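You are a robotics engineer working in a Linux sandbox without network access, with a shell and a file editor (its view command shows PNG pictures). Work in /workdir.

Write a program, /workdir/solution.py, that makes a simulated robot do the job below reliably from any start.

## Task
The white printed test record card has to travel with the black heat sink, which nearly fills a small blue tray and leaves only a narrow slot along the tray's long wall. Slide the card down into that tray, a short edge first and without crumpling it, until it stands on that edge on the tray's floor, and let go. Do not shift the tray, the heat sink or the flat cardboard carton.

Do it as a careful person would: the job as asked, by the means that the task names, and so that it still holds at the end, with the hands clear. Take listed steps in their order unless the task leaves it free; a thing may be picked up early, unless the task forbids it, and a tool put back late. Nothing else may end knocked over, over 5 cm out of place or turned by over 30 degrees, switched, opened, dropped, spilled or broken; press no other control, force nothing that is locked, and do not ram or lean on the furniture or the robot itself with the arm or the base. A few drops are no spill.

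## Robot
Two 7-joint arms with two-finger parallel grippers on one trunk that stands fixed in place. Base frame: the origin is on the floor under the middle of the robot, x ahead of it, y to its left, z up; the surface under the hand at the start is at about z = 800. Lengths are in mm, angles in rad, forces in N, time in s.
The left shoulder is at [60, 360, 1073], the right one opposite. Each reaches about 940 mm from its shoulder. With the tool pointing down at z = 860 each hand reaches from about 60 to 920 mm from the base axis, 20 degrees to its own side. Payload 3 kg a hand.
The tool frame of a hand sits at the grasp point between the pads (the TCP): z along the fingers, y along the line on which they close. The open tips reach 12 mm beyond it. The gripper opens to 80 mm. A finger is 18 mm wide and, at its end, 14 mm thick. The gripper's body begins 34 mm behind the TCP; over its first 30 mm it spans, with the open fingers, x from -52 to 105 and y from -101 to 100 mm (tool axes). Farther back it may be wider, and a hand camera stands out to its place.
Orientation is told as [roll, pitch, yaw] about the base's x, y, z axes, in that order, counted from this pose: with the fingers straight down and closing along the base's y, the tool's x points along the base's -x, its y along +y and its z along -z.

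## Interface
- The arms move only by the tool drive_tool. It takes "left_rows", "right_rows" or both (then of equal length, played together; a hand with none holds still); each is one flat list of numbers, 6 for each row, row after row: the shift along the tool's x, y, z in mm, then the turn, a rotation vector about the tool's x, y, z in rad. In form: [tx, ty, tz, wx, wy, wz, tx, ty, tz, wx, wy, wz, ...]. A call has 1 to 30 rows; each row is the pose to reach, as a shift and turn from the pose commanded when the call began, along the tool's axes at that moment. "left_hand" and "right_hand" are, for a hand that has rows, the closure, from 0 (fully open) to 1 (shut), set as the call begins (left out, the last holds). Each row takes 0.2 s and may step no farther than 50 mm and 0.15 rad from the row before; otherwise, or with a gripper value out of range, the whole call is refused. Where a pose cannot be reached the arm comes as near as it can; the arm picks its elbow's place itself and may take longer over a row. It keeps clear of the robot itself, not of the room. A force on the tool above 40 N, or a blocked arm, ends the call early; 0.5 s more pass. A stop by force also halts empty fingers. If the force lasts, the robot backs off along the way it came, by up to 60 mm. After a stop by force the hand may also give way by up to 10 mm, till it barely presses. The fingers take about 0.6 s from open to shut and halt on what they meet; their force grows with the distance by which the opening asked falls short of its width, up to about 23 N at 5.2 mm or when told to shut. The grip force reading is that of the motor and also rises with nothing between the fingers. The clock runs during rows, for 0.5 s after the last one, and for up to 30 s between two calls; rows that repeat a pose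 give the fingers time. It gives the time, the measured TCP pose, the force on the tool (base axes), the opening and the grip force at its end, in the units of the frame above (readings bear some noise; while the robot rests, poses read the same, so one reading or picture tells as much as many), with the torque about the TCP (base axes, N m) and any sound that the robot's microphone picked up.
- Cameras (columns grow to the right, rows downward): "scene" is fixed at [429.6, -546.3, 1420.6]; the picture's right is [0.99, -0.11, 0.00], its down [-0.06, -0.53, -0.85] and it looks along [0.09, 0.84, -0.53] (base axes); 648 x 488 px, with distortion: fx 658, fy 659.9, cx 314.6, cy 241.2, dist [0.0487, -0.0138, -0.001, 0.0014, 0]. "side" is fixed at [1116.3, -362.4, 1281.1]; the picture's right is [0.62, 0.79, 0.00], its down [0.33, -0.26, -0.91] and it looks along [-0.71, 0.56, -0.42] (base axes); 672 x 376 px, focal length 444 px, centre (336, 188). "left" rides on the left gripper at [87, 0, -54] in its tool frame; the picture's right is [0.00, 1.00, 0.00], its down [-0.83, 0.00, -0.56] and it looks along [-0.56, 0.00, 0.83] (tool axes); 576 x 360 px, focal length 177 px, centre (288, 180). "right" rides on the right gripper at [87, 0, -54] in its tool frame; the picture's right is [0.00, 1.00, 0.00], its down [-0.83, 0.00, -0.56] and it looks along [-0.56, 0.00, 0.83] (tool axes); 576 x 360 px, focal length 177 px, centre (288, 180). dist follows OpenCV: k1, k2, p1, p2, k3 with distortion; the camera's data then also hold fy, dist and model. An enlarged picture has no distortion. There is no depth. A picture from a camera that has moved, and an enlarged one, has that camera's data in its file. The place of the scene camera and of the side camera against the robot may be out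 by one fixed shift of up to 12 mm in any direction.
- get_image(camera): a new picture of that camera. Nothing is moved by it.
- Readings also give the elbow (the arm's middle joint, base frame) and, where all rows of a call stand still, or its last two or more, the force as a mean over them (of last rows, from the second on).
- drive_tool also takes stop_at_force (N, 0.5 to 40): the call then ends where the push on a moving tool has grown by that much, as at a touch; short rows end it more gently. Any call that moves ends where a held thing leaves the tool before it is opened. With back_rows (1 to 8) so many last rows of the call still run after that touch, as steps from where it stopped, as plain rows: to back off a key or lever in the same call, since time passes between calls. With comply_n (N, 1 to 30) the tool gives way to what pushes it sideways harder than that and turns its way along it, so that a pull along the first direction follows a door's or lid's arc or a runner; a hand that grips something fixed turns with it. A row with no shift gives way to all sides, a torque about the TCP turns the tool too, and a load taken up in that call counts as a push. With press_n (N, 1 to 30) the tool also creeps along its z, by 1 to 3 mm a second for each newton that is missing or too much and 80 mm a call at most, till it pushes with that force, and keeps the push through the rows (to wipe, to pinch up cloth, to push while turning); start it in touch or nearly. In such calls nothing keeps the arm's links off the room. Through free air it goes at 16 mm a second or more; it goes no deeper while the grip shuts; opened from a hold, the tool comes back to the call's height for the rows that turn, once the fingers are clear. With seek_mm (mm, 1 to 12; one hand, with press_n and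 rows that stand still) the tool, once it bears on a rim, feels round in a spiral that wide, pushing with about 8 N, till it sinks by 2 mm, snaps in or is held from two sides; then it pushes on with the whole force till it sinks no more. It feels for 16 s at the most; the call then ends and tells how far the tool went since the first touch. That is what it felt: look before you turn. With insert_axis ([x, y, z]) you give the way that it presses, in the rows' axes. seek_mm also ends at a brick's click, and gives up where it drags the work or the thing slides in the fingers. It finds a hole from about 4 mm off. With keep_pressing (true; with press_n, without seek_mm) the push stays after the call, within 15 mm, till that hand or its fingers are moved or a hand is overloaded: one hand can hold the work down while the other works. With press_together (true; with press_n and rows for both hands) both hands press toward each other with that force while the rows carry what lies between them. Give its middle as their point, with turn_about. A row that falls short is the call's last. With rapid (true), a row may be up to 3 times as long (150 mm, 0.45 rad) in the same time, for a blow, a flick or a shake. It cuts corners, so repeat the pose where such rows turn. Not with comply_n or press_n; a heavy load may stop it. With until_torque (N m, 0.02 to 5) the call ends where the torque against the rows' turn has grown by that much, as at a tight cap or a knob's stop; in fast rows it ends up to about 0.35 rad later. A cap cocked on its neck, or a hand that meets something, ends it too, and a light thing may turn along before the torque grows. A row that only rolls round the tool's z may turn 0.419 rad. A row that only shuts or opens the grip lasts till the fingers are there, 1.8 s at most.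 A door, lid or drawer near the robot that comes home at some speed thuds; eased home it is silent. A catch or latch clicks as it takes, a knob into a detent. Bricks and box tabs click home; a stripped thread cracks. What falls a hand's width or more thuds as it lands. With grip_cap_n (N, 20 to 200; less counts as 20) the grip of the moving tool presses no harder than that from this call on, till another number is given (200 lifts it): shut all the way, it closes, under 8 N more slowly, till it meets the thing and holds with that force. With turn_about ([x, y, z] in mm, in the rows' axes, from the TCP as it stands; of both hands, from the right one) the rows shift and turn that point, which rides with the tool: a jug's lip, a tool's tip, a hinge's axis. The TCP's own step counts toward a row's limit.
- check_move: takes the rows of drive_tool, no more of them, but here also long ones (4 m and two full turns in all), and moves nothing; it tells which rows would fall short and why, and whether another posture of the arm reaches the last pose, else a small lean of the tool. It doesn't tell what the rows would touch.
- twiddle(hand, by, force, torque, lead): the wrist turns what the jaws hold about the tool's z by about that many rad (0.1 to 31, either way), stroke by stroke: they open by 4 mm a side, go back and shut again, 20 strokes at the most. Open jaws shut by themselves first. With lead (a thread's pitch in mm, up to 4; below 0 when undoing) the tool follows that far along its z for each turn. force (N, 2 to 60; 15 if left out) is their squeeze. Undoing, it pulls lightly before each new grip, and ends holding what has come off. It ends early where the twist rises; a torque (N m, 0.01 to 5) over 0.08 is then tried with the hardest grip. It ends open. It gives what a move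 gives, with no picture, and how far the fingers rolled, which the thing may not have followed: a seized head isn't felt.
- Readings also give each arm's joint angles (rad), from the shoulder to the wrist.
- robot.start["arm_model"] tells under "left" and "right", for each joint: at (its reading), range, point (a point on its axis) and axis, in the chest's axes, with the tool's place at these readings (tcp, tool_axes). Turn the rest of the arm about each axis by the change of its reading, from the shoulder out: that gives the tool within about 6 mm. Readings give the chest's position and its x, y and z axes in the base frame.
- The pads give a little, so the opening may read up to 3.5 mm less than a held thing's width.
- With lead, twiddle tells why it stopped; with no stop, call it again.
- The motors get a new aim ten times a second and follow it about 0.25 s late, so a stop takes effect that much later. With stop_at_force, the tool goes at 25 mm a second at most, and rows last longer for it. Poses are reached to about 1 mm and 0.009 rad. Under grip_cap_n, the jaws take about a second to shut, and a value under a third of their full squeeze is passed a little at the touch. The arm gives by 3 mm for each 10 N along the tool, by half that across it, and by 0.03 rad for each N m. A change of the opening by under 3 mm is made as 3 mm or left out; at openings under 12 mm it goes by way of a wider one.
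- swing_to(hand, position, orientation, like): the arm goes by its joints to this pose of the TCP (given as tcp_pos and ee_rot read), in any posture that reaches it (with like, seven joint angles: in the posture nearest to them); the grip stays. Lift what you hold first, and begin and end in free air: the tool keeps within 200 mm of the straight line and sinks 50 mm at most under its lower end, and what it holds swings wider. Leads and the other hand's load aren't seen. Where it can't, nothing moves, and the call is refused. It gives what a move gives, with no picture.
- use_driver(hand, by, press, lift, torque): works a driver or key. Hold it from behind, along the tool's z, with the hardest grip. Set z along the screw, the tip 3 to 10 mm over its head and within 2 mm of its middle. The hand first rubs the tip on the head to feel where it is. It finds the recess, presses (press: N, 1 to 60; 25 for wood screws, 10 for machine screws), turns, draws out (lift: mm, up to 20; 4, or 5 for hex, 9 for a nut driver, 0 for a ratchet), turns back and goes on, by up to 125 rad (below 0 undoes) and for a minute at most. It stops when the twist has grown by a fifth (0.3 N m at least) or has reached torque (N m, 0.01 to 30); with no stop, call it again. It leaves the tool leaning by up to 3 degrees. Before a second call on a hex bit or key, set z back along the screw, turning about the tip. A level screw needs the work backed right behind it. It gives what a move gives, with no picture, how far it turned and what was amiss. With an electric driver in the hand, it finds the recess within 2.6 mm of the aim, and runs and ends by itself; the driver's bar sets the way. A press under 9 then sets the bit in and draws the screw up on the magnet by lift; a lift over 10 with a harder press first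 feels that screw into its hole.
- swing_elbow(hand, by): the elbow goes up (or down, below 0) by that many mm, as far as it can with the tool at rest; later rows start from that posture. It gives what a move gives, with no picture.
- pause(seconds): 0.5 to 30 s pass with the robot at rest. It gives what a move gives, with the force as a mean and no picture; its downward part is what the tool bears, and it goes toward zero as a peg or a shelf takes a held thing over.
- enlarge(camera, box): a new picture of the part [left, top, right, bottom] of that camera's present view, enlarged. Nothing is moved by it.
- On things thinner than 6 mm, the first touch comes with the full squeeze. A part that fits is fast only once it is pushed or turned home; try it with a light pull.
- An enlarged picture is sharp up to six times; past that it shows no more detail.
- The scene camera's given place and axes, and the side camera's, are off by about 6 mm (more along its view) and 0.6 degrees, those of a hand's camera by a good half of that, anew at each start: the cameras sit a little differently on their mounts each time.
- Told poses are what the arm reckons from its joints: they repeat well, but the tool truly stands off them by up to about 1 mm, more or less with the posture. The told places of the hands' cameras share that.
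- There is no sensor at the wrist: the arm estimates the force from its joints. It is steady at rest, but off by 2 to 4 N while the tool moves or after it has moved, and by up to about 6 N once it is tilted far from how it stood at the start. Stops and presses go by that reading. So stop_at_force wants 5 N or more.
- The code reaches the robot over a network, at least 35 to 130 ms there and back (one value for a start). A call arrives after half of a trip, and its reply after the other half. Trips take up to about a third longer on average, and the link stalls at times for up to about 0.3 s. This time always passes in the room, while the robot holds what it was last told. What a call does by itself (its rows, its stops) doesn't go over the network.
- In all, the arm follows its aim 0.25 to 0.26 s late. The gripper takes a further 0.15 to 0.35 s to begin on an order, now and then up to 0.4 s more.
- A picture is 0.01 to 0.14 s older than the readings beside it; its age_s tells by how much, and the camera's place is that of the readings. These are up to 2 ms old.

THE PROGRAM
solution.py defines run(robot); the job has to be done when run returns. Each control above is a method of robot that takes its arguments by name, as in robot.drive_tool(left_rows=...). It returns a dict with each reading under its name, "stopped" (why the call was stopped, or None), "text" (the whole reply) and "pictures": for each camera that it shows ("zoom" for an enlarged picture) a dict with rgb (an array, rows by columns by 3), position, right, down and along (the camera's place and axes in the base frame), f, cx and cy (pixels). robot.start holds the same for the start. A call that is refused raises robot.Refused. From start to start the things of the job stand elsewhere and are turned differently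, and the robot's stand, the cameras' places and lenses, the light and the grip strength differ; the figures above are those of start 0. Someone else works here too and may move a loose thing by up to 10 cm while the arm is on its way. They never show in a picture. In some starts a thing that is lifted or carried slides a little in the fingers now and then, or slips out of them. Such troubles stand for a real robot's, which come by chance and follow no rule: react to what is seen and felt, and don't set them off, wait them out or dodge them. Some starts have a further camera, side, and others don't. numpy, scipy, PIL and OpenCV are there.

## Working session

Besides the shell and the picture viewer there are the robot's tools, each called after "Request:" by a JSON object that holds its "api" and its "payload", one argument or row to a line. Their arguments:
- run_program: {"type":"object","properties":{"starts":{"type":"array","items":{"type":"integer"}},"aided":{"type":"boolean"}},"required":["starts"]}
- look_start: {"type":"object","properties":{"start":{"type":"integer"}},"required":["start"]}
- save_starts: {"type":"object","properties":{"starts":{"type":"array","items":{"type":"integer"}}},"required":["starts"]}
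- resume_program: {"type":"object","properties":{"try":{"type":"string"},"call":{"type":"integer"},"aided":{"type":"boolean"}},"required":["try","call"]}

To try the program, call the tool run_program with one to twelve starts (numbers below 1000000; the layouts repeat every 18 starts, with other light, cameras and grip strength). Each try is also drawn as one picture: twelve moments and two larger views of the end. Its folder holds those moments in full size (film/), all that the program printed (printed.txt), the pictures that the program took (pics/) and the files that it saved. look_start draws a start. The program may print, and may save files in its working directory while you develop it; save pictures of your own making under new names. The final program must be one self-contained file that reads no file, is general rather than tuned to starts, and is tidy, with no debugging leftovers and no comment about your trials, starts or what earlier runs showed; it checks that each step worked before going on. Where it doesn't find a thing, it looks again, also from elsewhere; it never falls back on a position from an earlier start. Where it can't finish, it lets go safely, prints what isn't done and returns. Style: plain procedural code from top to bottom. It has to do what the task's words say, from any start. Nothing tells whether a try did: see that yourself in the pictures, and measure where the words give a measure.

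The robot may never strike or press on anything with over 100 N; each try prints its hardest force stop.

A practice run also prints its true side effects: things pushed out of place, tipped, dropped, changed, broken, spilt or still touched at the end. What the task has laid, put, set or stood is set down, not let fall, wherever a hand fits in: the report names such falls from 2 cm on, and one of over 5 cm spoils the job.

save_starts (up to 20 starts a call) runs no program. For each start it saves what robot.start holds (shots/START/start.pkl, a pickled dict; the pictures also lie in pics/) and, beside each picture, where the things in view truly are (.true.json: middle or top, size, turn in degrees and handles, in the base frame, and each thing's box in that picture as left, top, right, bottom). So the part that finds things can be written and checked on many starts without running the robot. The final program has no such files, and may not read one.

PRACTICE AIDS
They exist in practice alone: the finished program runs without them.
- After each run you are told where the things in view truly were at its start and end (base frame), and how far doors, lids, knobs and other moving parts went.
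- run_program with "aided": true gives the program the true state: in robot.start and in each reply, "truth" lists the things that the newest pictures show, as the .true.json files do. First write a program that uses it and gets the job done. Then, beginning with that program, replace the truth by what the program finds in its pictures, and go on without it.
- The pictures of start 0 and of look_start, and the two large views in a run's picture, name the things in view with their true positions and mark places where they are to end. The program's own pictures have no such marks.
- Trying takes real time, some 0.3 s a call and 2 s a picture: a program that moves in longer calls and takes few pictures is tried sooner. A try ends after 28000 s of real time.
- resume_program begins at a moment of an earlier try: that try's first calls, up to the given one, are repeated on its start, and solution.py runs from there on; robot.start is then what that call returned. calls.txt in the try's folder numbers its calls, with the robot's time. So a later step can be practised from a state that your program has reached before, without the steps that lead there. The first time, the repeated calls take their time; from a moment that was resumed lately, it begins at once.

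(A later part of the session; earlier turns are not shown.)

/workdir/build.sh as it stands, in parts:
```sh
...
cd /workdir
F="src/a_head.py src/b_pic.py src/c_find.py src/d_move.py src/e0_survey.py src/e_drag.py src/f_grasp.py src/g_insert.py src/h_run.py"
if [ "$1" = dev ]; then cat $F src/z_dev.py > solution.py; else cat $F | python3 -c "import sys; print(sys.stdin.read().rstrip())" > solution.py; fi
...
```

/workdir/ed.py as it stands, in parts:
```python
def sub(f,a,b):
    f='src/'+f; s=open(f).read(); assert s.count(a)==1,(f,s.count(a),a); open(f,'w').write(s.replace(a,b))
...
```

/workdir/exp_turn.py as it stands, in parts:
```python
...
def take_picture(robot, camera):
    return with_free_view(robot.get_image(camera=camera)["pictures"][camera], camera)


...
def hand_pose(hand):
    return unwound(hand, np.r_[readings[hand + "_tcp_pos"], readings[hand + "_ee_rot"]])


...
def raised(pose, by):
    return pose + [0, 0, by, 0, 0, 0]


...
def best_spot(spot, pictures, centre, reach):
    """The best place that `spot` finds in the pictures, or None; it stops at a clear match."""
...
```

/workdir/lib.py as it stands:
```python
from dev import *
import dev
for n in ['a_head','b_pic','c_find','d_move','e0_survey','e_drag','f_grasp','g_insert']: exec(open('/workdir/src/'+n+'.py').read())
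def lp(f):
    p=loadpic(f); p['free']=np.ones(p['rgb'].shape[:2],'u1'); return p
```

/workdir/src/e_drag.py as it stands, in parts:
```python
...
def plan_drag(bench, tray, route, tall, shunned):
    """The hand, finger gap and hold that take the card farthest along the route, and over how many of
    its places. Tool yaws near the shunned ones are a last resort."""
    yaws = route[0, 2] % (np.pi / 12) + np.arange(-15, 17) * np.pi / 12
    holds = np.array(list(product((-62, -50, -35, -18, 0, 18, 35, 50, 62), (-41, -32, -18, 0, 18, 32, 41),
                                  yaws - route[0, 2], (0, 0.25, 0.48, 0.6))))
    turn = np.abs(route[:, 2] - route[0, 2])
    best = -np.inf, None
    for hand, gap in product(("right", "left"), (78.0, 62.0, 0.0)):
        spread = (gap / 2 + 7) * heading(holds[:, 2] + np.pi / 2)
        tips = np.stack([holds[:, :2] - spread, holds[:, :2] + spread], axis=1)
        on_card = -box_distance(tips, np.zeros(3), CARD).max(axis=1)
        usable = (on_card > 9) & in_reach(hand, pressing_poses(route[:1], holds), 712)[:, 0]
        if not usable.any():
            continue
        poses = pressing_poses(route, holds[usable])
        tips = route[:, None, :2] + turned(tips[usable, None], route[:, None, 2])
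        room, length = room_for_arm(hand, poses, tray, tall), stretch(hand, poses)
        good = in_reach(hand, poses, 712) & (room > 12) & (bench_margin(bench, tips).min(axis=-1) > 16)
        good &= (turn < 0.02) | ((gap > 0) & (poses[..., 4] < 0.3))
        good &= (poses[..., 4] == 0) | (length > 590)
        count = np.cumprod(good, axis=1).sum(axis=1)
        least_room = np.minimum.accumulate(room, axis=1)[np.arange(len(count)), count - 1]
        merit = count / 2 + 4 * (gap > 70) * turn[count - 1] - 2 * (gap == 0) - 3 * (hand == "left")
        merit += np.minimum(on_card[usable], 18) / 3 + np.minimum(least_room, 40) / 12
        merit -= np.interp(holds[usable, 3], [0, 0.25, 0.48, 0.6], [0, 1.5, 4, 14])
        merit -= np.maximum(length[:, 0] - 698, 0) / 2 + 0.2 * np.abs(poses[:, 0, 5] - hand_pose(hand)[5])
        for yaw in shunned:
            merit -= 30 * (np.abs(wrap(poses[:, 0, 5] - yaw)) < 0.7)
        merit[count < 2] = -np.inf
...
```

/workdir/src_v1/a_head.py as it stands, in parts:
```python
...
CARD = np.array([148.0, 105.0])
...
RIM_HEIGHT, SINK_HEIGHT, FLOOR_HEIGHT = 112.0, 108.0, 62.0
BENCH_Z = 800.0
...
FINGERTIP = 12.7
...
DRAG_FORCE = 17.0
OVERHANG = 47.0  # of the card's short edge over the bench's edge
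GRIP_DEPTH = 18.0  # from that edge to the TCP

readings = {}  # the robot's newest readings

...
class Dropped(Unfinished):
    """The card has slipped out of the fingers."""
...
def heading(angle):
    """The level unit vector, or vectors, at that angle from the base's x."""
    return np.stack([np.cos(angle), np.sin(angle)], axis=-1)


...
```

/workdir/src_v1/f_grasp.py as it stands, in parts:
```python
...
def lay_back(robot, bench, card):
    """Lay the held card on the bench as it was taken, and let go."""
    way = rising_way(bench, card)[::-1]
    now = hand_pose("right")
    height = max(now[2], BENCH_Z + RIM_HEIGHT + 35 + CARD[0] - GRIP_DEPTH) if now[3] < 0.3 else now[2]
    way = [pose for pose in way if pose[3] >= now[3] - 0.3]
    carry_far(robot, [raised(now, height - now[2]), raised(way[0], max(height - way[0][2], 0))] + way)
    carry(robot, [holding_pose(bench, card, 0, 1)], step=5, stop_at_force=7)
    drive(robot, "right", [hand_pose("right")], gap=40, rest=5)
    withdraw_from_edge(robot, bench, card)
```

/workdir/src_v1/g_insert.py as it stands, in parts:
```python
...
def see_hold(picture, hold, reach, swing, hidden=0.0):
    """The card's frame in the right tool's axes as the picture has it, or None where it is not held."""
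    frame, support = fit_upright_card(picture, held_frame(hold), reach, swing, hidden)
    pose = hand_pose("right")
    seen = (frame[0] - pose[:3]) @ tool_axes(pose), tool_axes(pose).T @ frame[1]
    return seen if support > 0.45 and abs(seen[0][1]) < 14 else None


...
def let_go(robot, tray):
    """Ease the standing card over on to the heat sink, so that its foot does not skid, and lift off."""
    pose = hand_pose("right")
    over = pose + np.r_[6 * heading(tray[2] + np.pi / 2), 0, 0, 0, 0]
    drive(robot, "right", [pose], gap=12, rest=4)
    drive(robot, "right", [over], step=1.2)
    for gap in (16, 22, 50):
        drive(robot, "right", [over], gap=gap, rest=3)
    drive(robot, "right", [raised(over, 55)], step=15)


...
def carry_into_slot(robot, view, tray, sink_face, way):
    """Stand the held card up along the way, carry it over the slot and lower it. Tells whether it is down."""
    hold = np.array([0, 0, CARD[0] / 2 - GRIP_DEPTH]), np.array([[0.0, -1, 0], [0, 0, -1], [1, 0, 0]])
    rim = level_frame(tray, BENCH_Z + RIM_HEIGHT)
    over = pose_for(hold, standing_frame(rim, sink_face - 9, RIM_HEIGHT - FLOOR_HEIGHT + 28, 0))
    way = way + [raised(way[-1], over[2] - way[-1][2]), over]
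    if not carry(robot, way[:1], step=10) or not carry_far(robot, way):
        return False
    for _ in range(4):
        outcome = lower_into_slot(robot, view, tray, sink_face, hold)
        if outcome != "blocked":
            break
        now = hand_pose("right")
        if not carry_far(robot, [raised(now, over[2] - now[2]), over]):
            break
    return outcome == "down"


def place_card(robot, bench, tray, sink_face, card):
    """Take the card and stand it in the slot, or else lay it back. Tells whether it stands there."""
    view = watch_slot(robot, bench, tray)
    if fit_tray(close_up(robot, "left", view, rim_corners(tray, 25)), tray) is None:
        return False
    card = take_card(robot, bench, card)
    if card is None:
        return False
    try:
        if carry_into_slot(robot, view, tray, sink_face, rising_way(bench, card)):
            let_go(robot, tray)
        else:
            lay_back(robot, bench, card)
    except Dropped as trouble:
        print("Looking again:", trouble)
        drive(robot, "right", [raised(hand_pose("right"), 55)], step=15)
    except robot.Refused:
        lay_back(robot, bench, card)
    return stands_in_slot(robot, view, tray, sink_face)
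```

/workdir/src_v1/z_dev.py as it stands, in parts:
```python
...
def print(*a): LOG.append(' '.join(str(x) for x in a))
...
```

```bash
cd /workdir && python3 - <<'E'
from ed import *
sub('e_drag.py','''        good &= (turn < 0.02) | ((gap > 0) & (poses[..., 4] < 0.3))
        good &= (poses[..., 4] == 0) | (length > 590)
''','''        pulling = np.sum(steps * heading(poses[..., 5]), axis=-1) > -2
        good &= (turn < 0.02) | ((gap > 0) & (poses[..., 4] == 0))
        good &= (poses[..., 4] == 0) | (pulling & (length > 590))
''')
sub('e_drag.py','''    turn = np.abs(route[:, 2] - route[0, 2])
''','''    turn = np.abs(route[:, 2] - route[0, 2])
    steps = np.diff(route[:, :2], axis=0, prepend=route[:1, :2])
''')
sub('e_drag.py','''    its places. Tool yaws near the shunned ones are a last resort."""''',
'''    its places. Tilted fingers reach farther but dig in unless they are pulled straight. Tool yaws near
    the shunned ones are a last resort."""''')
sub('e_drag.py','''    holds = np.array(list(product((-62, -50, -35, -18, 0, 18, 35, 50, 62), (-41, -32, -18, 0, 18, 32, 41),
                                  yaws - route[0, 2], (0, 0.25, 0.48, 0.6))))''',
'''    lengthwise, crosswise = (-62, -50, -35, -26, -15, 0, 15, 26, 35, 50, 62), (-41, -32, -18, 0, 18, 32, 41)
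    holds = np.array(list(product(lengthwise, crosswise, yaws - route[0, 2], (0, 0.25, 0.48, 0.6))))''')
sub('a_head.py','OVERHANG = 47.0','OVERHANG = 53.0')
sub('a_head.py','GRIP_DEPTH = 18.0','GRIP_DEPTH = 24.0')
sub('g_insert.py','''    return seen if support > 0.45 and abs(seen[0][1]) < 14 else None''',
'''    in_fingers = abs(seen[0][1]) < 14 and seen[0][2] < CARD[0] / 2 + FINGERTIP + 8
    return seen if support > 0.5 and in_fingers else None''')
sub('g_insert.py','[raised(over, 55)]','[raised(over, GRIP_DEPTH + 37)]')
sub('g_insert.py','''[raised(hand_pose("right"), 55)]''','''[raised(hand_pose("right"), GRIP_DEPTH + 37)]''')
sub('g_insert.py','''    return outcome == "down"
''','''    if outcome == "lost":
        pictures = [take_picture(robot, camera) for camera in ("scene", "right")]
        if best_spot(spot_card, pictures, way[0][:2], 400) is not None:
            raise Dropped("the card lies on the bench again")
    return outcome == "down"
''')
E
(time python3 t7.py 0 1 2 3 4 5 6 7 8 9 10 11 12 13 14 15 16 17) 2>&1 | tail -80
```

```text
0 tray 200 482 13 (467, 497, ['r62/0.00:13'])
1 tray 350 566 7 (726, 425, ['r78/0.00:18', 'r62/0.00:3'])
2 tray 356 533 6 (603, 455, ['r78/0.00:14'])
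3 tray 229 433 13 (659, 487, ['r62/0.00:12', 'r62/0.00:5'])
4 tray 350 553 13 (709, 508, ['r62/0.00:12', 'r78/0.00:10'])
5 tray 253 482 10 (584, 465, ['r78/0.00:12'])
6 tray 399 505 12 (699, 436, ['r62/0.00:11'])
7 tray 334 482 10 (569, 586, ['r62/0.25:10', 'r78/0.00:12'])
8 tray 350 422 10 (721, 473, ['r62/0.00:9', 'r62/0.00:6'])
9 tray 320 482 10 (724, 476, ['r62/0.00:16', 'r78/0.00:6'])
10 tray 209 533 13 (492, 625, ['l78/0.00:24', 'r62/0.00:4'])
11 tray 260 482 6 (700, 438, ['r78/0.00:23'])
12 tray 240 533 13 (540, 597, ['r62/0.25:11', 'r62/0.00:8'])
     (627, 647, ['r0/0.48:11', 'r62/0.00:4', 'r62/0.00:7', 'r62/0.00:3']) R 920 L 909
13 tray 350 533 9 (561, 526, ['r62/0.00:11', 'r78/0.00:8'])
14 tray 214 483 10 (301, 665, ['l78/0.00:38', 'r62/0.00:3'])
15 tray 166 483 12 (510, 479, ['r62/0.00:10'])
16 tray 399 570 13 (737, 555, ['r62/0.48:10', 'r78/0.00:14', 'r62/0.00:3'])
     (837, 555, ['r0/0.60:14', 'r78/0.00:12', 'r78/0.00:5', 'r62/0.00:4']) R 938 L 1080
     (824, 605, ['FAIL']) R 972 L 1080
     (787, 641, ['FAIL']) R 983 L 1056
     (737, 655, ['FAIL']) R 972 L 1014
     (687, 641, ['r0/0.60:11', 'r78/0.00:11', 'r78/0.00:6', 'r62/0.00:4']) R 937 L 962
17 tray 327 482 13 (726, 521, ['r62/0.25:10', 'r78/0.00:9'])
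     (776, 608, ['FAIL']) R 949 L 1035

real	2m14.239s
user	4m10.945s
sys	0m7.205s
```

```bash
cd /workdir && python3 - <<'E'
from ed import *
sub('g_insert.py','''    if outcome == "lost":
        pictures = [take_picture(robot, camera) for camera in ("scene", "right")]
        if best_spot(spot_card, pictures, way[0][:2], 400) is not None:
            raise Dropped("the card lies on the bench again")
''','')
sub('g_insert.py','RIM_HEIGHT - FLOOR_HEIGHT + 28, 0))','RIM_HEIGHT - FLOOR_HEIGHT + CLEARANCE, 0))')
sub('f_grasp.py','''    height = max(now[2], BENCH_Z + RIM_HEIGHT + 35 + CARD[0] - GRIP_DEPTH) if now[3] < 0.3 else now[2]
''','''    height = max(now[2], BENCH_Z + RIM_HEIGHT + CLEARANCE + CARD[0] - GRIP_DEPTH) if now[3] < 0.3 else now[2]
''')
sub('a_head.py','''# from that edge to the TCP
''','''# from that edge to the TCP
CLEARANCE = 45.0  # of the carried card over the tray's rim: more than it can slide in the fingers
''')
E
./build.sh dev
```

```text
(no output)
```

Request:
{"api": "run_program", "payload": {
  "starts": [540,541,543,546,547,548,550,551,552,554,555,556],
  "aided": true
}}

```text
start 540: the program ran to its end; ended at 93 s after 55 calls; force stops 0; side effects: none; picture: runs/024_start540/film.png
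truly, at the start (base frame, mm): test record card middle [682.0, 21.0, 800.0], turned 64.0 degrees; small box top [483.0, 200.0, 862.0], turned -45.0 degrees; heat sink middle [488.0, 205.0, 885.0], turned -45.0 degrees; small blue tray middle [483.0, 200.0, 885.0], turned -45.0 degrees; flat carton middle [481.0, 198.0, 829.0], turned -45.0 degrees
truly, at the end (base frame, mm): test record card middle [469.0, 185.0, 936.0], turned -135.0 degrees; heat sink middle [488.0, 205.0, 885.0], turned -45.0 degrees; small blue tray middle [483.0, 200.0, 885.0], turned -45.0 degrees; flat carton middle [481.0, 198.0, 829.0], turned -45.0 degrees
The card stands in the slot.

start 541: the program ran to its end; ended at 94 s after 53 calls; force stops 0; side effects: none; picture: runs/024_start541/film.png
truly, at the start (base frame, mm): test record card middle [815.0, -213.0, 800.0], turned 174.0 degrees; small box top [648.0, 153.0, 862.0], turned -45.0 degrees; heat sink middle [653.0, 158.0, 885.0], turned -45.0 degrees; small blue tray middle [648.0, 153.0, 885.0], turned -45.0 degrees; flat carton middle [646.0, 151.0, 829.0], turned -45.0 degrees
truly, at the end (base frame, mm): test record card middle [635.0, 137.0, 936.0], turned 46.0 degrees; small box top [648.0, 153.0, 862.0], turned -45.0 degrees; heat sink middle [653.0, 158.0, 885.0], turned -45.0 degrees; small blue tray middle [648.0, 153.0, 885.0], turned -45.0 degrees
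The card stands in the slot.

start 543: the program ran to its end; ended at 215 s after 146 calls; force stops 0; side effects: none; picture: runs/024_start543/film.png
truly, at the start (base frame, mm): test record card middle [811.0, -122.0, 800.0], turned -127.0 degrees; small box top [469.0, 144.0, 862.0], turned -45.0 degrees; heat sink middle [474.0, 149.0, 885.0], turned -45.0 degrees; small blue tray middle [469.0, 144.0, 885.0], turned -45.0 degrees; flat carton middle [467.0, 141.0, 829.0], turned -45.0 degrees; parts bin middle [778.0, 431.0, 863.0], turned -45.0 degrees; steel pin middle [856.0, 35.0, 804.0], turned -45.0 degrees
truly, at the end (base frame, mm): test record card middle [453.0, 130.0, 936.0], turned 45.0 degrees; small box top [469.0, 144.0, 862.0], turned -45.0 degrees; heat sink middle [474.0, 149.0, 885.0], turned -45.0 degrees; small blue tray middle [469.0, 144.0, 885.0], turned -45.0 degrees; flat carton middle [467.0, 141.0, 829.0], turned -45.0 degrees; blue screw tray middle [651.0, 580.0, 831.0], turned -45.0 degrees
The card stands in the slot.

start 546: the program ran to its end; ended at 102 s after 60 calls; force stops 0; side effects: none; picture: runs/024_start546/film.png
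truly, at the start (base frame, mm): test record card middle [803.0, -186.0, 800.0], turned 49.0 degrees; small box top [640.0, 75.0, 862.0], turned -45.0 degrees; heat sink middle [645.0, 80.0, 885.0], turned -45.0 degrees; small blue tray middle [640.0, 75.0, 885.0], turned -45.0 degrees; flat carton middle [638.0, 72.0, 829.0], turned -45.0 degrees; parts bin middle [813.0, 396.0, 863.0], turned -45.0 degrees; blue screw tray middle [686.0, 545.0, 831.0], turned -45.0 degrees
truly, at the end (base frame, mm): test record card middle [625.0, 60.0, 936.0], turned -135.0 degrees; small box top [640.0, 75.0, 862.0], turned -45.0 degrees; blue screw tray middle [686.0, 545.0, 831.0], turned -45.0 degrees
    lying card None
The card stands in the slot.

start 547: the program ran to its end; ended at 121 s after 66 calls; force stops 0; side effects: none; picture: runs/024_start547/film.png
truly, at the start (base frame, mm): test record card middle [817.0, 12.0, 800.0], turned -167.0 degrees; small box top [578.0, 105.0, 862.0], turned -45.0 degrees; heat sink middle [583.0, 110.0, 885.0], turned -45.0 degrees; small blue tray middle [578.0, 105.0, 885.0], turned -45.0 degrees; flat carton middle [576.0, 103.0, 829.0], turned -45.0 degrees
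truly, at the end (base frame, mm): test record card middle [562.0, 91.0, 936.0], turned 45.0 degrees; small box top [578.0, 105.0, 862.0], turned -45.0 degrees; heat sink middle [583.0, 110.0, 885.0], turned -45.0 degrees; small blue tray middle [578.0, 105.0, 885.0], turned -45.0 degrees
The card stands in the slot.

start 548: the program ran to its end; ended at 91 s after 53 calls; force stops 0; side effects: none; picture: runs/024_start548/film.png
truly, at the start (base frame, mm): test record card middle [845.0, -175.0, 800.0], turned 57.0 degrees; small box top [546.0, 51.0, 862.0], turned -45.0 degrees; heat sink middle [551.0, 56.0, 885.0], turned -45.0 degrees; small blue tray middle [546.0, 51.0, 885.0], turned -45.0 degrees; flat carton middle [544.0, 49.0, 829.0], turned -45.0 degrees; parts bin middle [813.0, 467.0, 863.0], turned -45.0 degrees
truly, at the end (base frame, mm): test record card middle [528.0, 38.0, 936.0], turned -135.0 degrees; small box top [546.0, 51.0, 862.0], turned -45.0 degrees; small blue tray middle [546.0, 51.0, 885.0], turned -45.0 degrees; heat sink middle [551.0, 56.0, 885.0], turned -45.0 degrees
The card stands in the slot.

start 550: the program ran to its end; ended at 148 s after 85 calls; force stops 0; side effects: none; picture: runs/024_start550/film.png
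truly, at the start (base frame, mm): test record card middle [791.0, 94.0, 800.0], turned 129.0 degrees; small box top [525.0, 229.0, 862.0], turned -45.0 degrees; heat sink middle [530.0, 234.0, 885.0], turned -45.0 degrees; small blue tray middle [525.0, 229.0, 885.0], turned -45.0 degrees; flat carton middle [523.0, 227.0, 829.0], turned -45.0 degrees; blue screw tray middle [721.0, 651.0, 831.0], turned -45.0 degrees; parts bin middle [849.0, 502.0, 863.0], turned -45.0 degrees
truly, at the end (base frame, mm): test record card middle [510.0, 214.0, 936.0], turned -135.0 degrees; heat sink middle [530.0, 234.0, 885.0], turned -45.0 degrees; small blue tray middle [525.0, 229.0, 885.0], turned -45.0 degrees; flat carton middle [523.0, 227.0, 829.0], turned -45.0 degrees
    tray None
    tray None
    tray None
The card stands in the slot.

start 551: the program ran to its end; ended at 106 s after 61 calls; force stops 0; side effects: none; picture: runs/024_start551/film.png
truly, at the start (base frame, mm): test record card middle [805.0, -185.0, 800.0], turned 137.0 degrees; small box top [526.0, 157.0, 862.0], turned -45.0 degrees; heat sink middle [531.0, 162.0, 885.0], turned -45.0 degrees; small blue tray middle [526.0, 157.0, 885.0], turned -45.0 degrees; flat carton middle [524.0, 155.0, 829.0], turned -45.0 degrees
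truly, at the end (base frame, mm): test record card middle [513.0, 141.0, 936.0], turned 46.0 degrees; small box top [526.0, 157.0, 862.0], turned -45.0 degrees; heat sink middle [531.0, 162.0, 885.0], turned -45.0 degrees; small blue tray middle [526.0, 157.0, 885.0], turned -45.0 degrees; flat carton middle [524.0, 155.0, 829.0], turned -45.0 degrees
The card stands in the slot.

start 552: the program ran to its end; ended at 127 s after 64 calls; force stops 0; side effects: none; picture: runs/024_start552/film.png
truly, at the start (base frame, mm): test record card middle [805.0, 41.0, 800.0], turned 66.0 degrees; small box top [547.0, 207.0, 862.0], turned -45.0 degrees; heat sink middle [552.0, 212.0, 885.0], turned -45.0 degrees; small blue tray middle [547.0, 207.0, 885.0], turned -45.0 degrees; flat carton middle [544.0, 205.0, 829.0], turned -45.0 degrees
truly, at the end (base frame, mm): test record card middle [530.0, 193.0, 936.0], turned -135.0 degrees; small box top [547.0, 207.0, 862.0], turned -45.0 degrees; heat sink middle [552.0, 212.0, 885.0], turned -45.0 degrees; small blue tray middle [547.0, 207.0, 885.0], turned -45.0 degrees; flat carton middle [544.0, 205.0, 829.0], turned -45.0 degrees
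    lying card None
The card stands in the slot.

start 554: the program ran to its end; ended at 138 s after 69 calls; force stops 0; side effects: none; picture: runs/024_start554/film.png
truly, at the start (base frame, mm): test record card middle [684.0, 257.0, 800.0], turned 103.0 degrees; small box top [494.0, 190.0, 862.0], turned -45.0 degrees; heat sink middle [499.0, 195.0, 885.0], turned -45.0 degrees; small blue tray middle [494.0, 190.0, 885.0], turned -45.0 degrees; flat carton middle [491.0, 187.0, 829.0], turned -45.0 degrees; steel pin middle [880.0, 81.0, 804.0], turned -45.0 degrees
truly, at the end (base frame, mm): test record card middle [480.0, 174.0, 936.0], turned -135.0 degrees; small box top [494.0, 190.0, 862.0], turned -45.0 degrees; heat sink middle [499.0, 195.0, 885.0], turned -45.0 degrees; small blue tray middle [494.0, 190.0, 885.0], turned -45.0 degrees; flat carton middle [491.0, 187.0, 829.0], turned -45.0 degrees
The card stands in the slot.

start 555: the program ran to its end; ended at 104 s after 60 calls; force stops 0; side effects: none; picture: runs/024_start555/film.png
truly, at the start (base frame, mm): test record card middle [700.0, -22.0, 800.0], turned 50.0 degrees; small box top [460.0, 224.0, 862.0], turned -45.0 degrees; heat sink middle [465.0, 229.0, 885.0], turned -45.0 degrees; small blue tray middle [460.0, 224.0, 885.0], turned -45.0 degrees; flat carton middle [457.0, 222.0, 829.0], turned -45.0 degrees
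truly, at the end (base frame, mm): test record card middle [445.0, 209.0, 936.0], turned -135.0 degrees; heat sink middle [465.0, 229.0, 885.0], turned -45.0 degrees; small blue tray middle [460.0, 224.0, 885.0], turned -45.0 degrees; flat carton middle [457.0, 222.0, 829.0], turned -45.0 degrees
    lying card None
The card stands in the slot.

start 556: the program ran to its end; ended at 72 s after 30 calls; force stops 0; side effects: none; picture: runs/024_start556/film.png
truly, at the start (base frame, mm): test record card middle [914.0, -129.0, 800.0], turned -45.0 degrees; small box top [686.0, 121.0, 862.0], turned -45.0 degrees; heat sink middle [691.0, 126.0, 885.0], turned -45.0 degrees; small blue tray middle [686.0, 121.0, 885.0], turned -45.0 degrees; flat carton middle [684.0, 118.0, 829.0], turned -45.0 degrees
truly, at the end (base frame, mm): test record card middle [914.0, -129.0, 800.0], turned -45.0 degrees; small box top [686.0, 121.0, 862.0], turned -45.0 degrees
    lying card None
    lying card None
    lying card None
    lying card None
    lying card None
    lying card None
Not done: the card is not to be seen on the bench
```

```bash
cd /workdir; sed 's/ q \[.*el [0-9]*//' runs/024_start556/log.txt | cut -c1-150; ls runs/024_start556/pics | grep png | paste -sd' '
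```

```text
true tray 399.5 570.6 885.0
    bench ('406.9 -45.25', np.float64(-297.0), np.float64(593.0))
  drive e0.6/0.003 l t=11.3 uvz 407.2 567.0 1051.3 [ 0.     0.08  -0.792] F [-1.8, -1.3, -0.6] gap 80.0 
    [get_image left] true card uvz 738 555 800 yaw -45 tilt 0 z [800.0, 800.0]
    [enlarge left] true card uvz 738 555 800 yaw -45 tilt 0 z [800.0, 800.0]
    tray 403.5 568.0 907.1 yaw -44.67
    sink 7.288292652473852
  drive e2.2/0.005 l t=14.8 uvz -21.6 585.2 1131.3 [ 0.002 -0.004  0.005] F [-2.1, 0.6, -2.0] gap 80.0 
  drive e0.8/0.004 r t=17.5 uvz 671.5 503.2 1014.8 [ 0.004 -0.204 -0.176] F [0.4, -0.5, -0.3] gap 80.0 
    [get_image right] true card uvz 738 555 800 yaw -45 tilt 0 z [800.0, 800.0]
    lying card None
    [get_image scene] true card uvz 738 555 800 yaw -45 tilt 0 z [800.0, 800.0]
    [get_image left] true card uvz 738 555 800 yaw -45 tilt 0 z [800.0, 800.0]
  drive e0.8/0.005 r t=25.8 uvz 667.2 510.0 1014.2 [-0.005 -0.209 -0.166] F [1.0, -1.4, -0.2] gap 80.0 
    [get_image right] true card uvz 738 555 800 yaw -45 tilt 0 z [800.0, 800.0]
    lying card None
    [get_image scene] true card uvz 738 555 800 yaw -45 tilt 0 z [800.0, 800.0]
    [get_image left] true card uvz 738 555 800 yaw -45 tilt 0 z [800.0, 800.0]
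  drive e0.5/0.004 r t=35.0 uvz 712.8 477.3 1015.5 [-0.002 -0.208  0.503] F [0.5, 1.2, 0.1] gap 80.0 
    [get_image right] true card uvz 738 555 800 yaw -45 tilt 0 z [800.0, 800.0]
    lying card None
    [get_image scene] true card uvz 738 555 800 yaw -45 tilt 0 z [800.0, 800.0]
    [get_image left] true card uvz 738 555 800 yaw -45 tilt 0 z [800.0, 800.0]
  drive e0.6/0.007 r t=43.4 uvz 713.0 477.2 1015.4 [ 0.007 -0.209  0.506] F [0.0, -0.2, -0.1] gap 80.0 
    [get_image right] true card uvz 738 555 800 yaw -45 tilt 0 z [800.0, 800.0]
    lying card None
    [get_image scene] true card uvz 738 555 800 yaw -45 tilt 0 z [800.0, 800.0]
    [get_image left] true card uvz 738 555 800 yaw -45 tilt 0 z [800.0, 800.0]
  drive e0.9/0.007 r t=52.0 uvz 724.9 464.2 1018.6 [-0.003 -0.23   0.677] F [0.7, -0.2, -1.6] gap 80.0 
    [get_image right] true card uvz 738 555 800 yaw -45 tilt 0 z [800.0, 800.0]
    lying card None
    [get_image scene] true card uvz 738 555 800 yaw -45 tilt 0 z [800.0, 800.0]
    [get_image left] true card uvz 738 555 800 yaw -45 tilt 0 z [800.0, 800.0]
  drive e1.0/0.004 r t=60.5 uvz 725.6 463.7 1017.0 [ 0.002 -0.241  0.672] F [1.0, -0.4, 0.8] gap 80.0 
    [get_image right] true card uvz 738 555 800 yaw -45 tilt 0 z [800.0, 800.0]
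    lying card None
    [get_image scene] true card uvz 738 555 800 yaw -45 tilt 0 z [800.0, 800.0]
    [get_image left] true card uvz 738 555 800 yaw -45 tilt 0 z [800.0, 800.0]
Not done: the card is not to be seen on the bench
  drive e0.7/0.005 l t=69.3 uvz -21.0 586.4 1129.6 [ 0.002  0.005 -0.004] F [-3.1, -1.9, 0.7] gap 80.0 
  drive e0.9/0.002 r t=72.0 uvz 565.3 140.9 1129.4 [ 0.002 -0.002 -0.   ] F [0.7, -0.5, 0.2] gap 80.0 
000_left.png 000_right.png 000_scene.png 000_side.png 003_left.png 004_zoom.png 008_right.png 009_scene.png 010_left.png 013_right.png 014_scene.png 015_left.png 018_right.png 019_scene.png 020_left.png 023_right.png 024_scene.png 025_left.png 028_right.png 029_scene.png 030_left.png 033_right.png 034_scene.png 035_left.png
```

```bash
cd /workdir && echo == 550; sed 's/ q \[.*el [0-9]*//' runs/024_start550/log.txt | cut -c1-150 | grep -n -B3 -A2 "tray None" | head -40; echo == 543; grep "drag \|lying card\|edge v\|true card" runs/024_start543/log.txt | cut -c1-110 | grep -A4 -B4 "drag " | grep -v "^--" | head -90
```

```text
== 550
47-  drive e0.7/0.005 l t=63.5 uvz 66.8 640.6 1097.1 [-0.002 -0.801 -1.564] F [0.2, 1.8, -0.4] gap 80.0 
48-    [get_image left] true card uvz 485 434 800 yaw 46 tilt 0 z [800.0, 800.0]
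49-    [enlarge left] true card uvz 485 434 800 yaw 46 tilt 0 z [800.0, 800.0]
50:    tray None
51-  drive e2.0/0.003 l t=67.9 uvz 218.6 529.6 1050.7 [ 0.003  0.084 -0.786] F [-0.5, -1.4, 0.3] gap 80.0 
52-    [get_image left] true card uvz 485 434 800 yaw 46 tilt 0 z [800.0, 800.0]
--
61-  drive e0.6/0.013 l t=77.2 uvz 66.0 640.9 1096.8 [ 0.012 -0.797 -1.582] F [0.5, 1.4, 0.0] gap 80.0 
62-    [get_image left] true card uvz 485 434 800 yaw 46 tilt 0 z [800.0, 800.0]
63-    [enlarge left] true card uvz 485 434 800 yaw 46 tilt 0 z [800.0, 800.0]
64:    tray None
65-  drive e1.1/0.004 l t=81.7 uvz 221.5 530.1 1051.3 [-0.003  0.086 -0.78 ] F [0.1, -1.0, 0.0] gap 80.0 
66-    [get_image left] true card uvz 485 434 800 yaw 46 tilt 0 z [800.0, 800.0]
--
75-  drive e0.8/0.005 l t=90.3 uvz 65.8 640.6 1097.0 [ 0.002 -0.799 -1.574] F [1.1, 1.6, -1.4] gap 80.0 
76-    [get_image left] true card uvz 485 434 800 yaw 46 tilt 0 z [800.0, 800.0]
77-    [enlarge left] true card uvz 485 434 800 yaw 46 tilt 0 z [800.0, 800.0]
78:    tray None
79-  drive e0.6/0.004 l t=93.9 uvz 220.5 530.0 1050.7 [ 0.003  0.079 -0.78 ] F [-0.2, -0.6, 1.3] gap 80.0 
80-    [get_image left] true card uvz 485 434 800 yaw 46 tilt 0 z [800.0, 800.0]
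== 543
    [enlarge left] true card uvz 660 487 800 yaw -127 tilt 0 z [800.0, 800.0]
    [get_image right] true card uvz 660 487 800 yaw -127 tilt 0 z [800.0, 800.0]
    lying card uv 661.5 488.3 yaw 52.8
    edge v 321.8 ang -45.32 
    drag right 62.0 [15.   32.   -1.57  0.  ] 11 15 tall 0
    [get_image right] true card uvz 660 487 800 yaw -127 tilt 0 z [800.0, 800.0]
    lying card uv 661.6 487.3 yaw 52.3
    [get_image right] true card uvz 660 488 800 yaw -127 tilt 0 z [800.0, 800.0]
    lying card uv 652.3 497.5 yaw 52.4
    [get_image right] true card uvz 625 375 800 yaw -127 tilt 0 z [800.0, 800.0]
    lying card uv 625.9 376.3 yaw 53.0
    edge v 317.3 ang -45.41 
    drag right 62.0 [26.    0.   -0.79  0.  ] 6 6 tall 0
    [get_image right] true card uvz 625 375 800 yaw -127 tilt 0 z [800.0, 800.0]
    lying card uv 626.1 376.5 yaw 53.0
    [get_image right] true card uvz 625 376 800 yaw -127 tilt 0 z [800.0, 800.0]
    lying card uv 625.0 381.7 yaw 52.9
```

```bash
cd /workdir && grep "drag \|lying card\|edge v\|true card\|OUTC\|upright" runs/024_start543/log.txt | cut -c1-100 | sed 's/tilt 0 z.*//' | tail -n +17 | head -70; python3 - <<'E'
from PIL import Image
a=[Image.open(f'runs/024_start556/pics/{n}.png').convert('RGB') for n in ('008_right','018_right','028_right','009_scene')]
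import glob
z=sorted(glob.glob('runs/024_start550/pics/*zoom.png')); print(z)
a+= [Image.open(z[1]).convert('RGB'),Image.open(z[7]).convert('RGB')]
W=Image.new('RGB',(576*2,360*3))
for i,m in enumerate(a): m.thumbnail((576,360)); W.paste(m,(576*(i%2),360*(i//2)))
W.save('pics/o.png')
E
```

```text
    [get_image right] true card uvz 625 376 800 yaw -127 
    lying card uv 625.0 381.7 yaw 52.9
    [get_image right] true card uvz 618 339 800 yaw -134 
    lying card uv 619.5 340.1 yaw 44.9
    edge v 315.6 ang -45.40 
    [get_image left] true card uvz 618 339 800 yaw -134 
    [enlarge left] true card uvz 618 339 800 yaw -134 
    [get_image right] true card uvz 618 339 800 yaw -134 
    lying card uv 619.0 347.8 yaw 45.1
    [enlarge left] true card uvz 235 404 1036 yaw -52 tilt 90 z [962.0, 1111.0]
    upright 237.3 402.4 1039.4 rot -1.0 lean -0.0 support 0.95
    [enlarge left] true card uvz 229 400 1000 yaw 73 tilt 90 z [926.0, 1074.0]
    upright 231.7 397.7 1003.2 rot -0.2 lean 0.3 support 0.98
    [enlarge left] true card uvz 229 402 961 yaw 161 tilt 90 z [887.0, 1035.0]
    upright 232.1 399.0 963.9 rot -0.1 lean -0.1 support 0.88
    [enlarge left] true card uvz 230 409 942 yaw 60 tilt 92 z [868.0, 1017.0]
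    upright 231.8 406.8 945.2 rot 0.1 lean 2.3 support 0.77
    [enlarge left] true card uvz 228 409 938 yaw 55 tilt 93 z [863.0, 1012.0]
    upright 231.1 406.2 926.8 rot 0.1 lean 2.8 support 0.72
    [enlarge left] true card uvz 233 402 1035 yaw -6 tilt 90 z [961.0, 1110.0]
    upright 235.6 399.8 1038.3 rot -0.6 lean 0.3 support 0.95
    [enlarge left] true card uvz 230 401 1000 yaw 139 tilt 90 z [926.0, 1074.0]
    upright 232.2 398.7 1003.0 rot 0.0 lean -0.0 support 0.96
    [enlarge left] true card uvz 229 402 961 yaw 141 tilt 90 z [887.0, 1036.0]
    upright 230.8 399.4 963.9 rot -0.2 lean 0.0 support 0.87
    [enlarge left] true card uvz 229 409 943 yaw 54 tilt 92 z [869.0, 1017.0]
    upright 230.9 406.7 946.0 rot -0.2 lean 2.3 support 0.77
    [enlarge left] true card uvz 230 409 938 yaw 63 tilt 92 z [863.0, 1013.0]
    upright 231.7 406.8 927.4 rot 0.3 lean 2.5 support 0.72
    [enlarge left] true card uvz 233 402 1035 yaw -26 tilt 90 z [961.0, 1110.0]
    upright 236.6 399.4 1038.6 rot -1.0 lean 0.3 support 0.94
    [enlarge left] true card uvz 228 401 1000 yaw 158 tilt 90 z [925.0, 1074.0]
    upright 231.7 398.1 1003.0 rot 0.1 lean -0.2 support 0.95
    [enlarge left] true card uvz 229 402 961 yaw 159 tilt 90 z [886.0, 1035.0]
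    upright 231.3 398.8 963.5 rot 0.0 lean -0.2 support 0.87
    [enlarge left] true card uvz 230 409 943 yaw 53 tilt 93 z [869.0, 1017.0]
    upright 232.2 406.6 945.9 rot -0.1 lean 2.9 support 0.77
    [enlarge left] true card uvz 229 409 938 yaw 53 tilt 93 z [864.0, 1012.0]
    upright 231.3 405.6 927.7 rot 0.1 lean 2.9 support 0.72
    [enlarge left] true card uvz 233 402 1035 yaw -52 tilt 90 z [961.0, 1110.0]
    upright 236.2 399.1 1038.3 rot -0.8 lean 0.0 support 0.93
    [enlarge left] true card uvz 229 402 1000 yaw -150 tilt 90 z [926.0, 1075.0]
    upright 231.9 399.5 1003.6 rot -0.3 lean -0.3 support 0.97
    [enlarge left] true card uvz 229 402 961 yaw 163 tilt 90 z [886.0, 1035.0]
    upright 231.8 398.5 963.6 rot -0.1 lean -0.2 support 0.89
    [enlarge left] true card uvz 230 409 943 yaw 56 tilt 93 z [869.0, 1017.0]
    upright 231.7 407.1 945.8 rot -0.0 lean 2.7 support 0.77
    [enlarge left] true card uvz 228 409 938 yaw 56 tilt 93 z [864.0, 1013.0]
    upright 231.0 405.9 926.5 rot 0.1 lean 2.7 support 0.76
    [enlarge left] true card uvz 617 341 800 yaw -134 
    [get_image left] true card uvz 617 341 800 yaw -134 
    [enlarge left] true card uvz 617 341 800 yaw -134 
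    [get_image right] true card uvz 617 341 800 yaw -134 
    lying card uv 617.9 341.6 yaw 45.4
    edge v 315.8 ang -45.38 
    [get_image left] true card uvz 617 341 800 yaw -134 
    [enlarge left] true card uvz 617 341 800 yaw -134 
    [get_image right] true card uvz 617 341 800 yaw -134 
    lying card uv 617.5 349.2 yaw 45.3
    [enlarge left] true card uvz 234 402 1034 yaw -27 tilt 90 z [960.0, 1108.0]
    upright 236.9 400.7 1036.9 rot -0.7 lean 0.2 support 0.93
    [enlarge left] true card uvz 229 402 1000 yaw 175 tilt 90 z [926.0, 1074.0]
    upright 231.6 398.8 1002.6 rot -0.2 lean 0.0 support 0.98
    [enlarge left] true card uvz 229 402 962 yaw -176 tilt 90 z [887.0, 1036.0]
    upright 231.3 399.6 964.1 rot -0.4 lean -0.1 support 0.87
    [enlarge left] true card uvz 230 409 943 yaw 66 tilt 92 z [868.0, 1018.0]
    upright 231.7 407.1 945.6 rot 0.4 lean 2.4 support 0.75
    [enlarge left] true card uvz 231 409 938 yaw 59 tilt 93 z [864.0, 1013.0]
    upright 232.9 405.6 927.4 rot 0.3 lean 2.8 support 0.78
    [enlarge left] true card uvz 235 402 1035 yaw -51 tilt 90 z [961.0, 1110.0]
['runs/024_start550/pics/004_zoom.png', 'runs/024_start550/pics/042_zoom.png', 'runs/024_start550/pics/045_zoom.png', 'runs/024_start550/pics/053_zoom.png', 'runs/024_start550/pics/056_zoom.png', 'runs/024_start550/pics/064_zoom.png', 'runs/024_start550/pics/067_zoom.png', 'runs/024_start550/pics/075_zoom.png', 'runs/024_start550/pics/087_zoom.png', 'runs/024_start550/pics/089_zoom.png', 'runs/024_start550/pics/091_zoom.png', 'runs/024_start550/pics/094_zoom.png', 'runs/024_start550/pics/096_zoom.png', 'runs/024_start550/pics/104_zoom.png']
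```

View /workdir/pics/o.png

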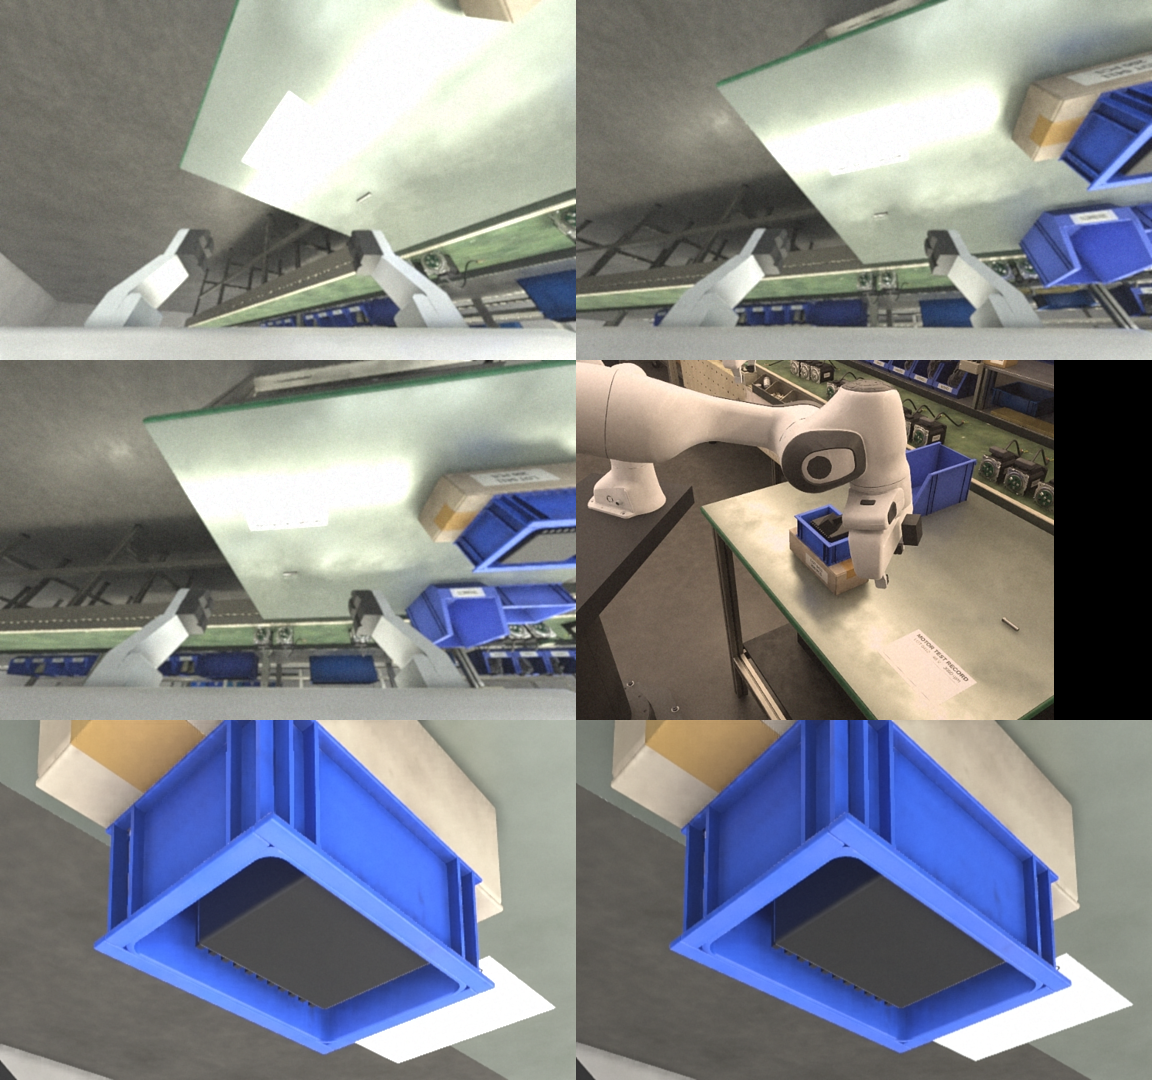

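```bash
cd /workdir && cat dev.py; cat t4.py | head -40; cat mkset.py; ls runs/024_start543/pics | grep zoom.png | paste -sd' '; grep -n "tray" runs/024_start550/log.txt | head -12; cat runs/024_start550/pics/042_zoom.json
```

```text
import json,pickle,glob,numpy as np,cv2
from PIL import Image
def load(s): return pickle.load(open(f'/workdir/shots/{s}/start.pkl','rb'))
def truth(s):
    T={}
    for f in glob.glob(f'/workdir/shots/{s}/pics/*.true.json'):
        for t in json.load(open(f))['things']: T[t['name']]=t
    return T
def loadpic(png):
    p=json.load(open(png[:-4]+'.json'))
    p={k:(np.array(v) if isinstance(v,list) else v) for k,v in p.items()}
    p['rgb']=np.array(Image.open(png).convert('RGB'))
    return p
def project(p,P):
    d=np.asarray(P,float)-p['position']
    z=d@p['along']; x=d@p['right']/z; y=d@p['down']/z
    if 'dist' in p:
        k1,k2,p1,p2,k3=p['dist']; r2=x*x+y*y; g=1+r2*(k1+r2*(k2+r2*k3))
        x,y=x*g+2*p1*x*y+p2*(r2+2*x*x), y*g+p1*(r2+2*y*y)+2*p2*x*y
    return np.stack([p['cx']+p['f']*x,p['cy']+p.get('fy',p['f'])*y],-1),z
U=np.array([1,-1,0])/2**.5; V=np.array([1,1,0])/2**.5
def ortho(p,z=800,u=(-150,900),v=(250,1100),s=2):
    uu,vv=np.meshgrid(np.arange(*u,s),np.arange(*v,s)[::-1])
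    P=uu[...,None]*U+vv[...,None]*V+[0,0,z]
    px,d=project(p,P); px[d<=0]=-9
    return cv2.remap(p['rgb'],(px[...,0]-.5).astype('f4'),(px[...,1]-.5).astype('f4'),cv2.INTER_LINEAR)
def montage(ims,n,path):
    h=max(i.shape[0] for i in ims); w=max(i.shape[1] for i in ims)
    M=np.zeros((h*((len(ims)+n-1)//n),w*n,3),'u1')
    for k,i in enumerate(ims): M[k//n*h:k//n*h+i.shape[0],k%n*w:k%n*w+i.shape[1]]=i
    Image.fromarray(M).save(path)
from lib import *
import pickle,sys
S=pickle.load(open('/tmp/set.pkl','rb'))
def card_likeness(picture, frame, k):
    colours, free = sample(picture, frame, grid(*(CARD / 2 - 12), 4.0))
    paper = np.median(colours[free], axis=0) if free.any() else 0
    def f(c):
        d=c-paper; m=d.mean(axis=-1,keepdims=True)
        return -np.sqrt(m[...,0]**2+k*k*np.sum((d-m)**2,axis=-1))
    return f
def fit(p,g,mode):
    points, normals = outline(CARD, 4.0, inset=4)
    frame = level_frame(g, BENCH_Z)
    feat=whiteness if mode<0 else card_likeness(p,frame,mode)
    frame, found = fit_edges(p, frame, points, normals, feat, (9, 4), free_depth=True)
    vis=sample(p,frame,(points[:,None]+np.array([-3,0,3])[:,None]*normals[:,None]))[1].all(axis=1)
    return frame,side_support(normals,found),found.sum()/max(vis.sum(),1),vis.mean()
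rng=np.random.default_rng(0)
for mode in (-1,0,2,4):
    R={}
    for n,kind,p,c in S:
        f,s,sh,v=fit(p,c+[rng.normal()*3,rng.normal()*3,0],mode)
        pl=frame_place(f)
        a=rng.uniform(0,7)
        f2,s2,sh2,v2=fit(p,c+np.r_[heading(a)*rng.uniform(30,70),0],mode)
        R.setdefault(kind,[]).append((s.sum(),sh,v,np.linalg.norm(pl[:2]-c[:2]),abs(f[0][2]-800),np.sort(s)[1],sh2,s2.sum()))
    for k,r in R.items():
        r=np.array(r); print(mode,k,len(r),'sum',np.round(np.percentile(r[:,0],[0,10,50]),2),'share',np.round(np.percentile(r[:,1],[0,10,50]),2),'vis',np.round(r[:,2].min(),2),'err',np.round(np.percentile(r[:,3],[50,90,100]),1),'z',np.round(r[:,4].max(),1),'3rd',np.round(r[:,5].min(),2),'false share',np.round(np.percentile(r[:,6],[50,90,100]),2))
from lib import *
import glob,re,pickle,os,sys
U2=np.array([1,-1])/2**.5; V2=np.array([1,1])/2**.5
S=[]
for d in sorted(glob.glob('runs/0*_start*')):
    if int(d[5:8])<8: continue
    f=d+'/log.txt' if os.path.exists(d+'/log.txt') else d+'/printed.txt'
    L=open(f).read().split('\n')
    pics=[p for p in sorted(glob.glob(d+'/pics/*.png')) if '/000_' not in p and 'zoom' not in p]
    gap={'l':80,'r':80}; items=[]
    for i,l in enumerate(L):
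        m=re.match(r'  drive \S+ ([lr]) .* gap ([\d.]+)',l)
        if m: gap[m[1]]=float(m[2])
        m=re.match(r'    \[get_image (\w+)\] true card uvz (\S+) (\S+) (\S+) yaw (\S+) tilt (\S+)',l)
        if m:
            nxt=[x for x in L[i+1:i+3] if 'TRAYMOVED' not in x]
            items.append((m[1],gap.get(m[1][0]),np.r_[float(m[2])*U2+float(m[3])*V2,np.radians(float(m[5]))],nxt[0].startswith('    lying'),float(m[4])))
    if len(items)!=len(pics): print('skip',d,len(items),len(pics)); continue
    for (cam,g,c,used,z),p in zip(items,pics):
        if not used or z>801: continue
        assert cam in p
        P=loadpic(p)
        y=P['right']; x=-0.83*P['down']-0.56*P['along']; x/=np.linalg.norm(x); A=np.stack([x,y,np.cross(x,y)],1)
        readings[cam+'_ee_rot']=Rotation.from_matrix(A@FINGERS_DOWN).as_euler('xyz'); readings[cam+'_tcp_pos']=P['position']-A@HAND_CAMERA; readings[cam+'_finger_gap']=g
        z=readings[cam+'_tcp_pos'][2]
        kind='touch' if z<825 else 'hover' if z<860 else 'level' if z<900 else 'over'
        S.append((p,kind,with_free_view(P,cam),c))
pickle.dump(S,open('/tmp/set.pkl','wb')); print(len(S))
004_zoom.png 036_zoom.png 048_zoom.png 050_zoom.png 053_zoom.png 055_zoom.png 057_zoom.png 060_zoom.png 062_zoom.png 065_zoom.png 067_zoom.png 069_zoom.png 072_zoom.png 074_zoom.png 077_zoom.png 079_zoom.png 081_zoom.png 084_zoom.png 086_zoom.png 089_zoom.png 091_zoom.png 093_zoom.png 102_zoom.png 106_zoom.png 113_zoom.png 124_zoom.png 126_zoom.png 129_zoom.png 131_zoom.png 133_zoom.png 135_zoom.png 137_zoom.png 140_zoom.png 142_zoom.png 144_zoom.png 146_zoom.png 148_zoom.png 151_zoom.png 153_zoom.png 155_zoom.png 157_zoom.png 159_zoom.png 162_zoom.png 164_zoom.png 172_zoom.png
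1:true tray 209.3 533.2 885.0
6:    tray 208.4 529.4 910.5 yaw -44.72
50:    tray None
54:    tray 208.6 529.4 910.3 yaw -44.78
64:    tray None
68:    tray 208.3 529.5 910.4 yaw -44.75
78:    tray None
82:    tray 208.4 529.3 910.3 yaw -44.76
92:    tray 205.2 530.6 910.1 yaw -44.39
102:    tray 206.0 530.5 910.1 yaw -44.61
106:    tray 206.6 530.7 909.6 yaw -44.51
124:    tray 205.6 530.8 910.4 yaw -44.32
{"position": [499.9, 504.6, 1072.2], "right": [1.0, 0.0029, -0.0014], "down": [0.0019, -0.1734, 0.9848], "along": [0.0026, -0.9848, -0.1734], "f": 717.7, "cx": 257.7, "cy": 517.8, "age_s": 0.048}
```

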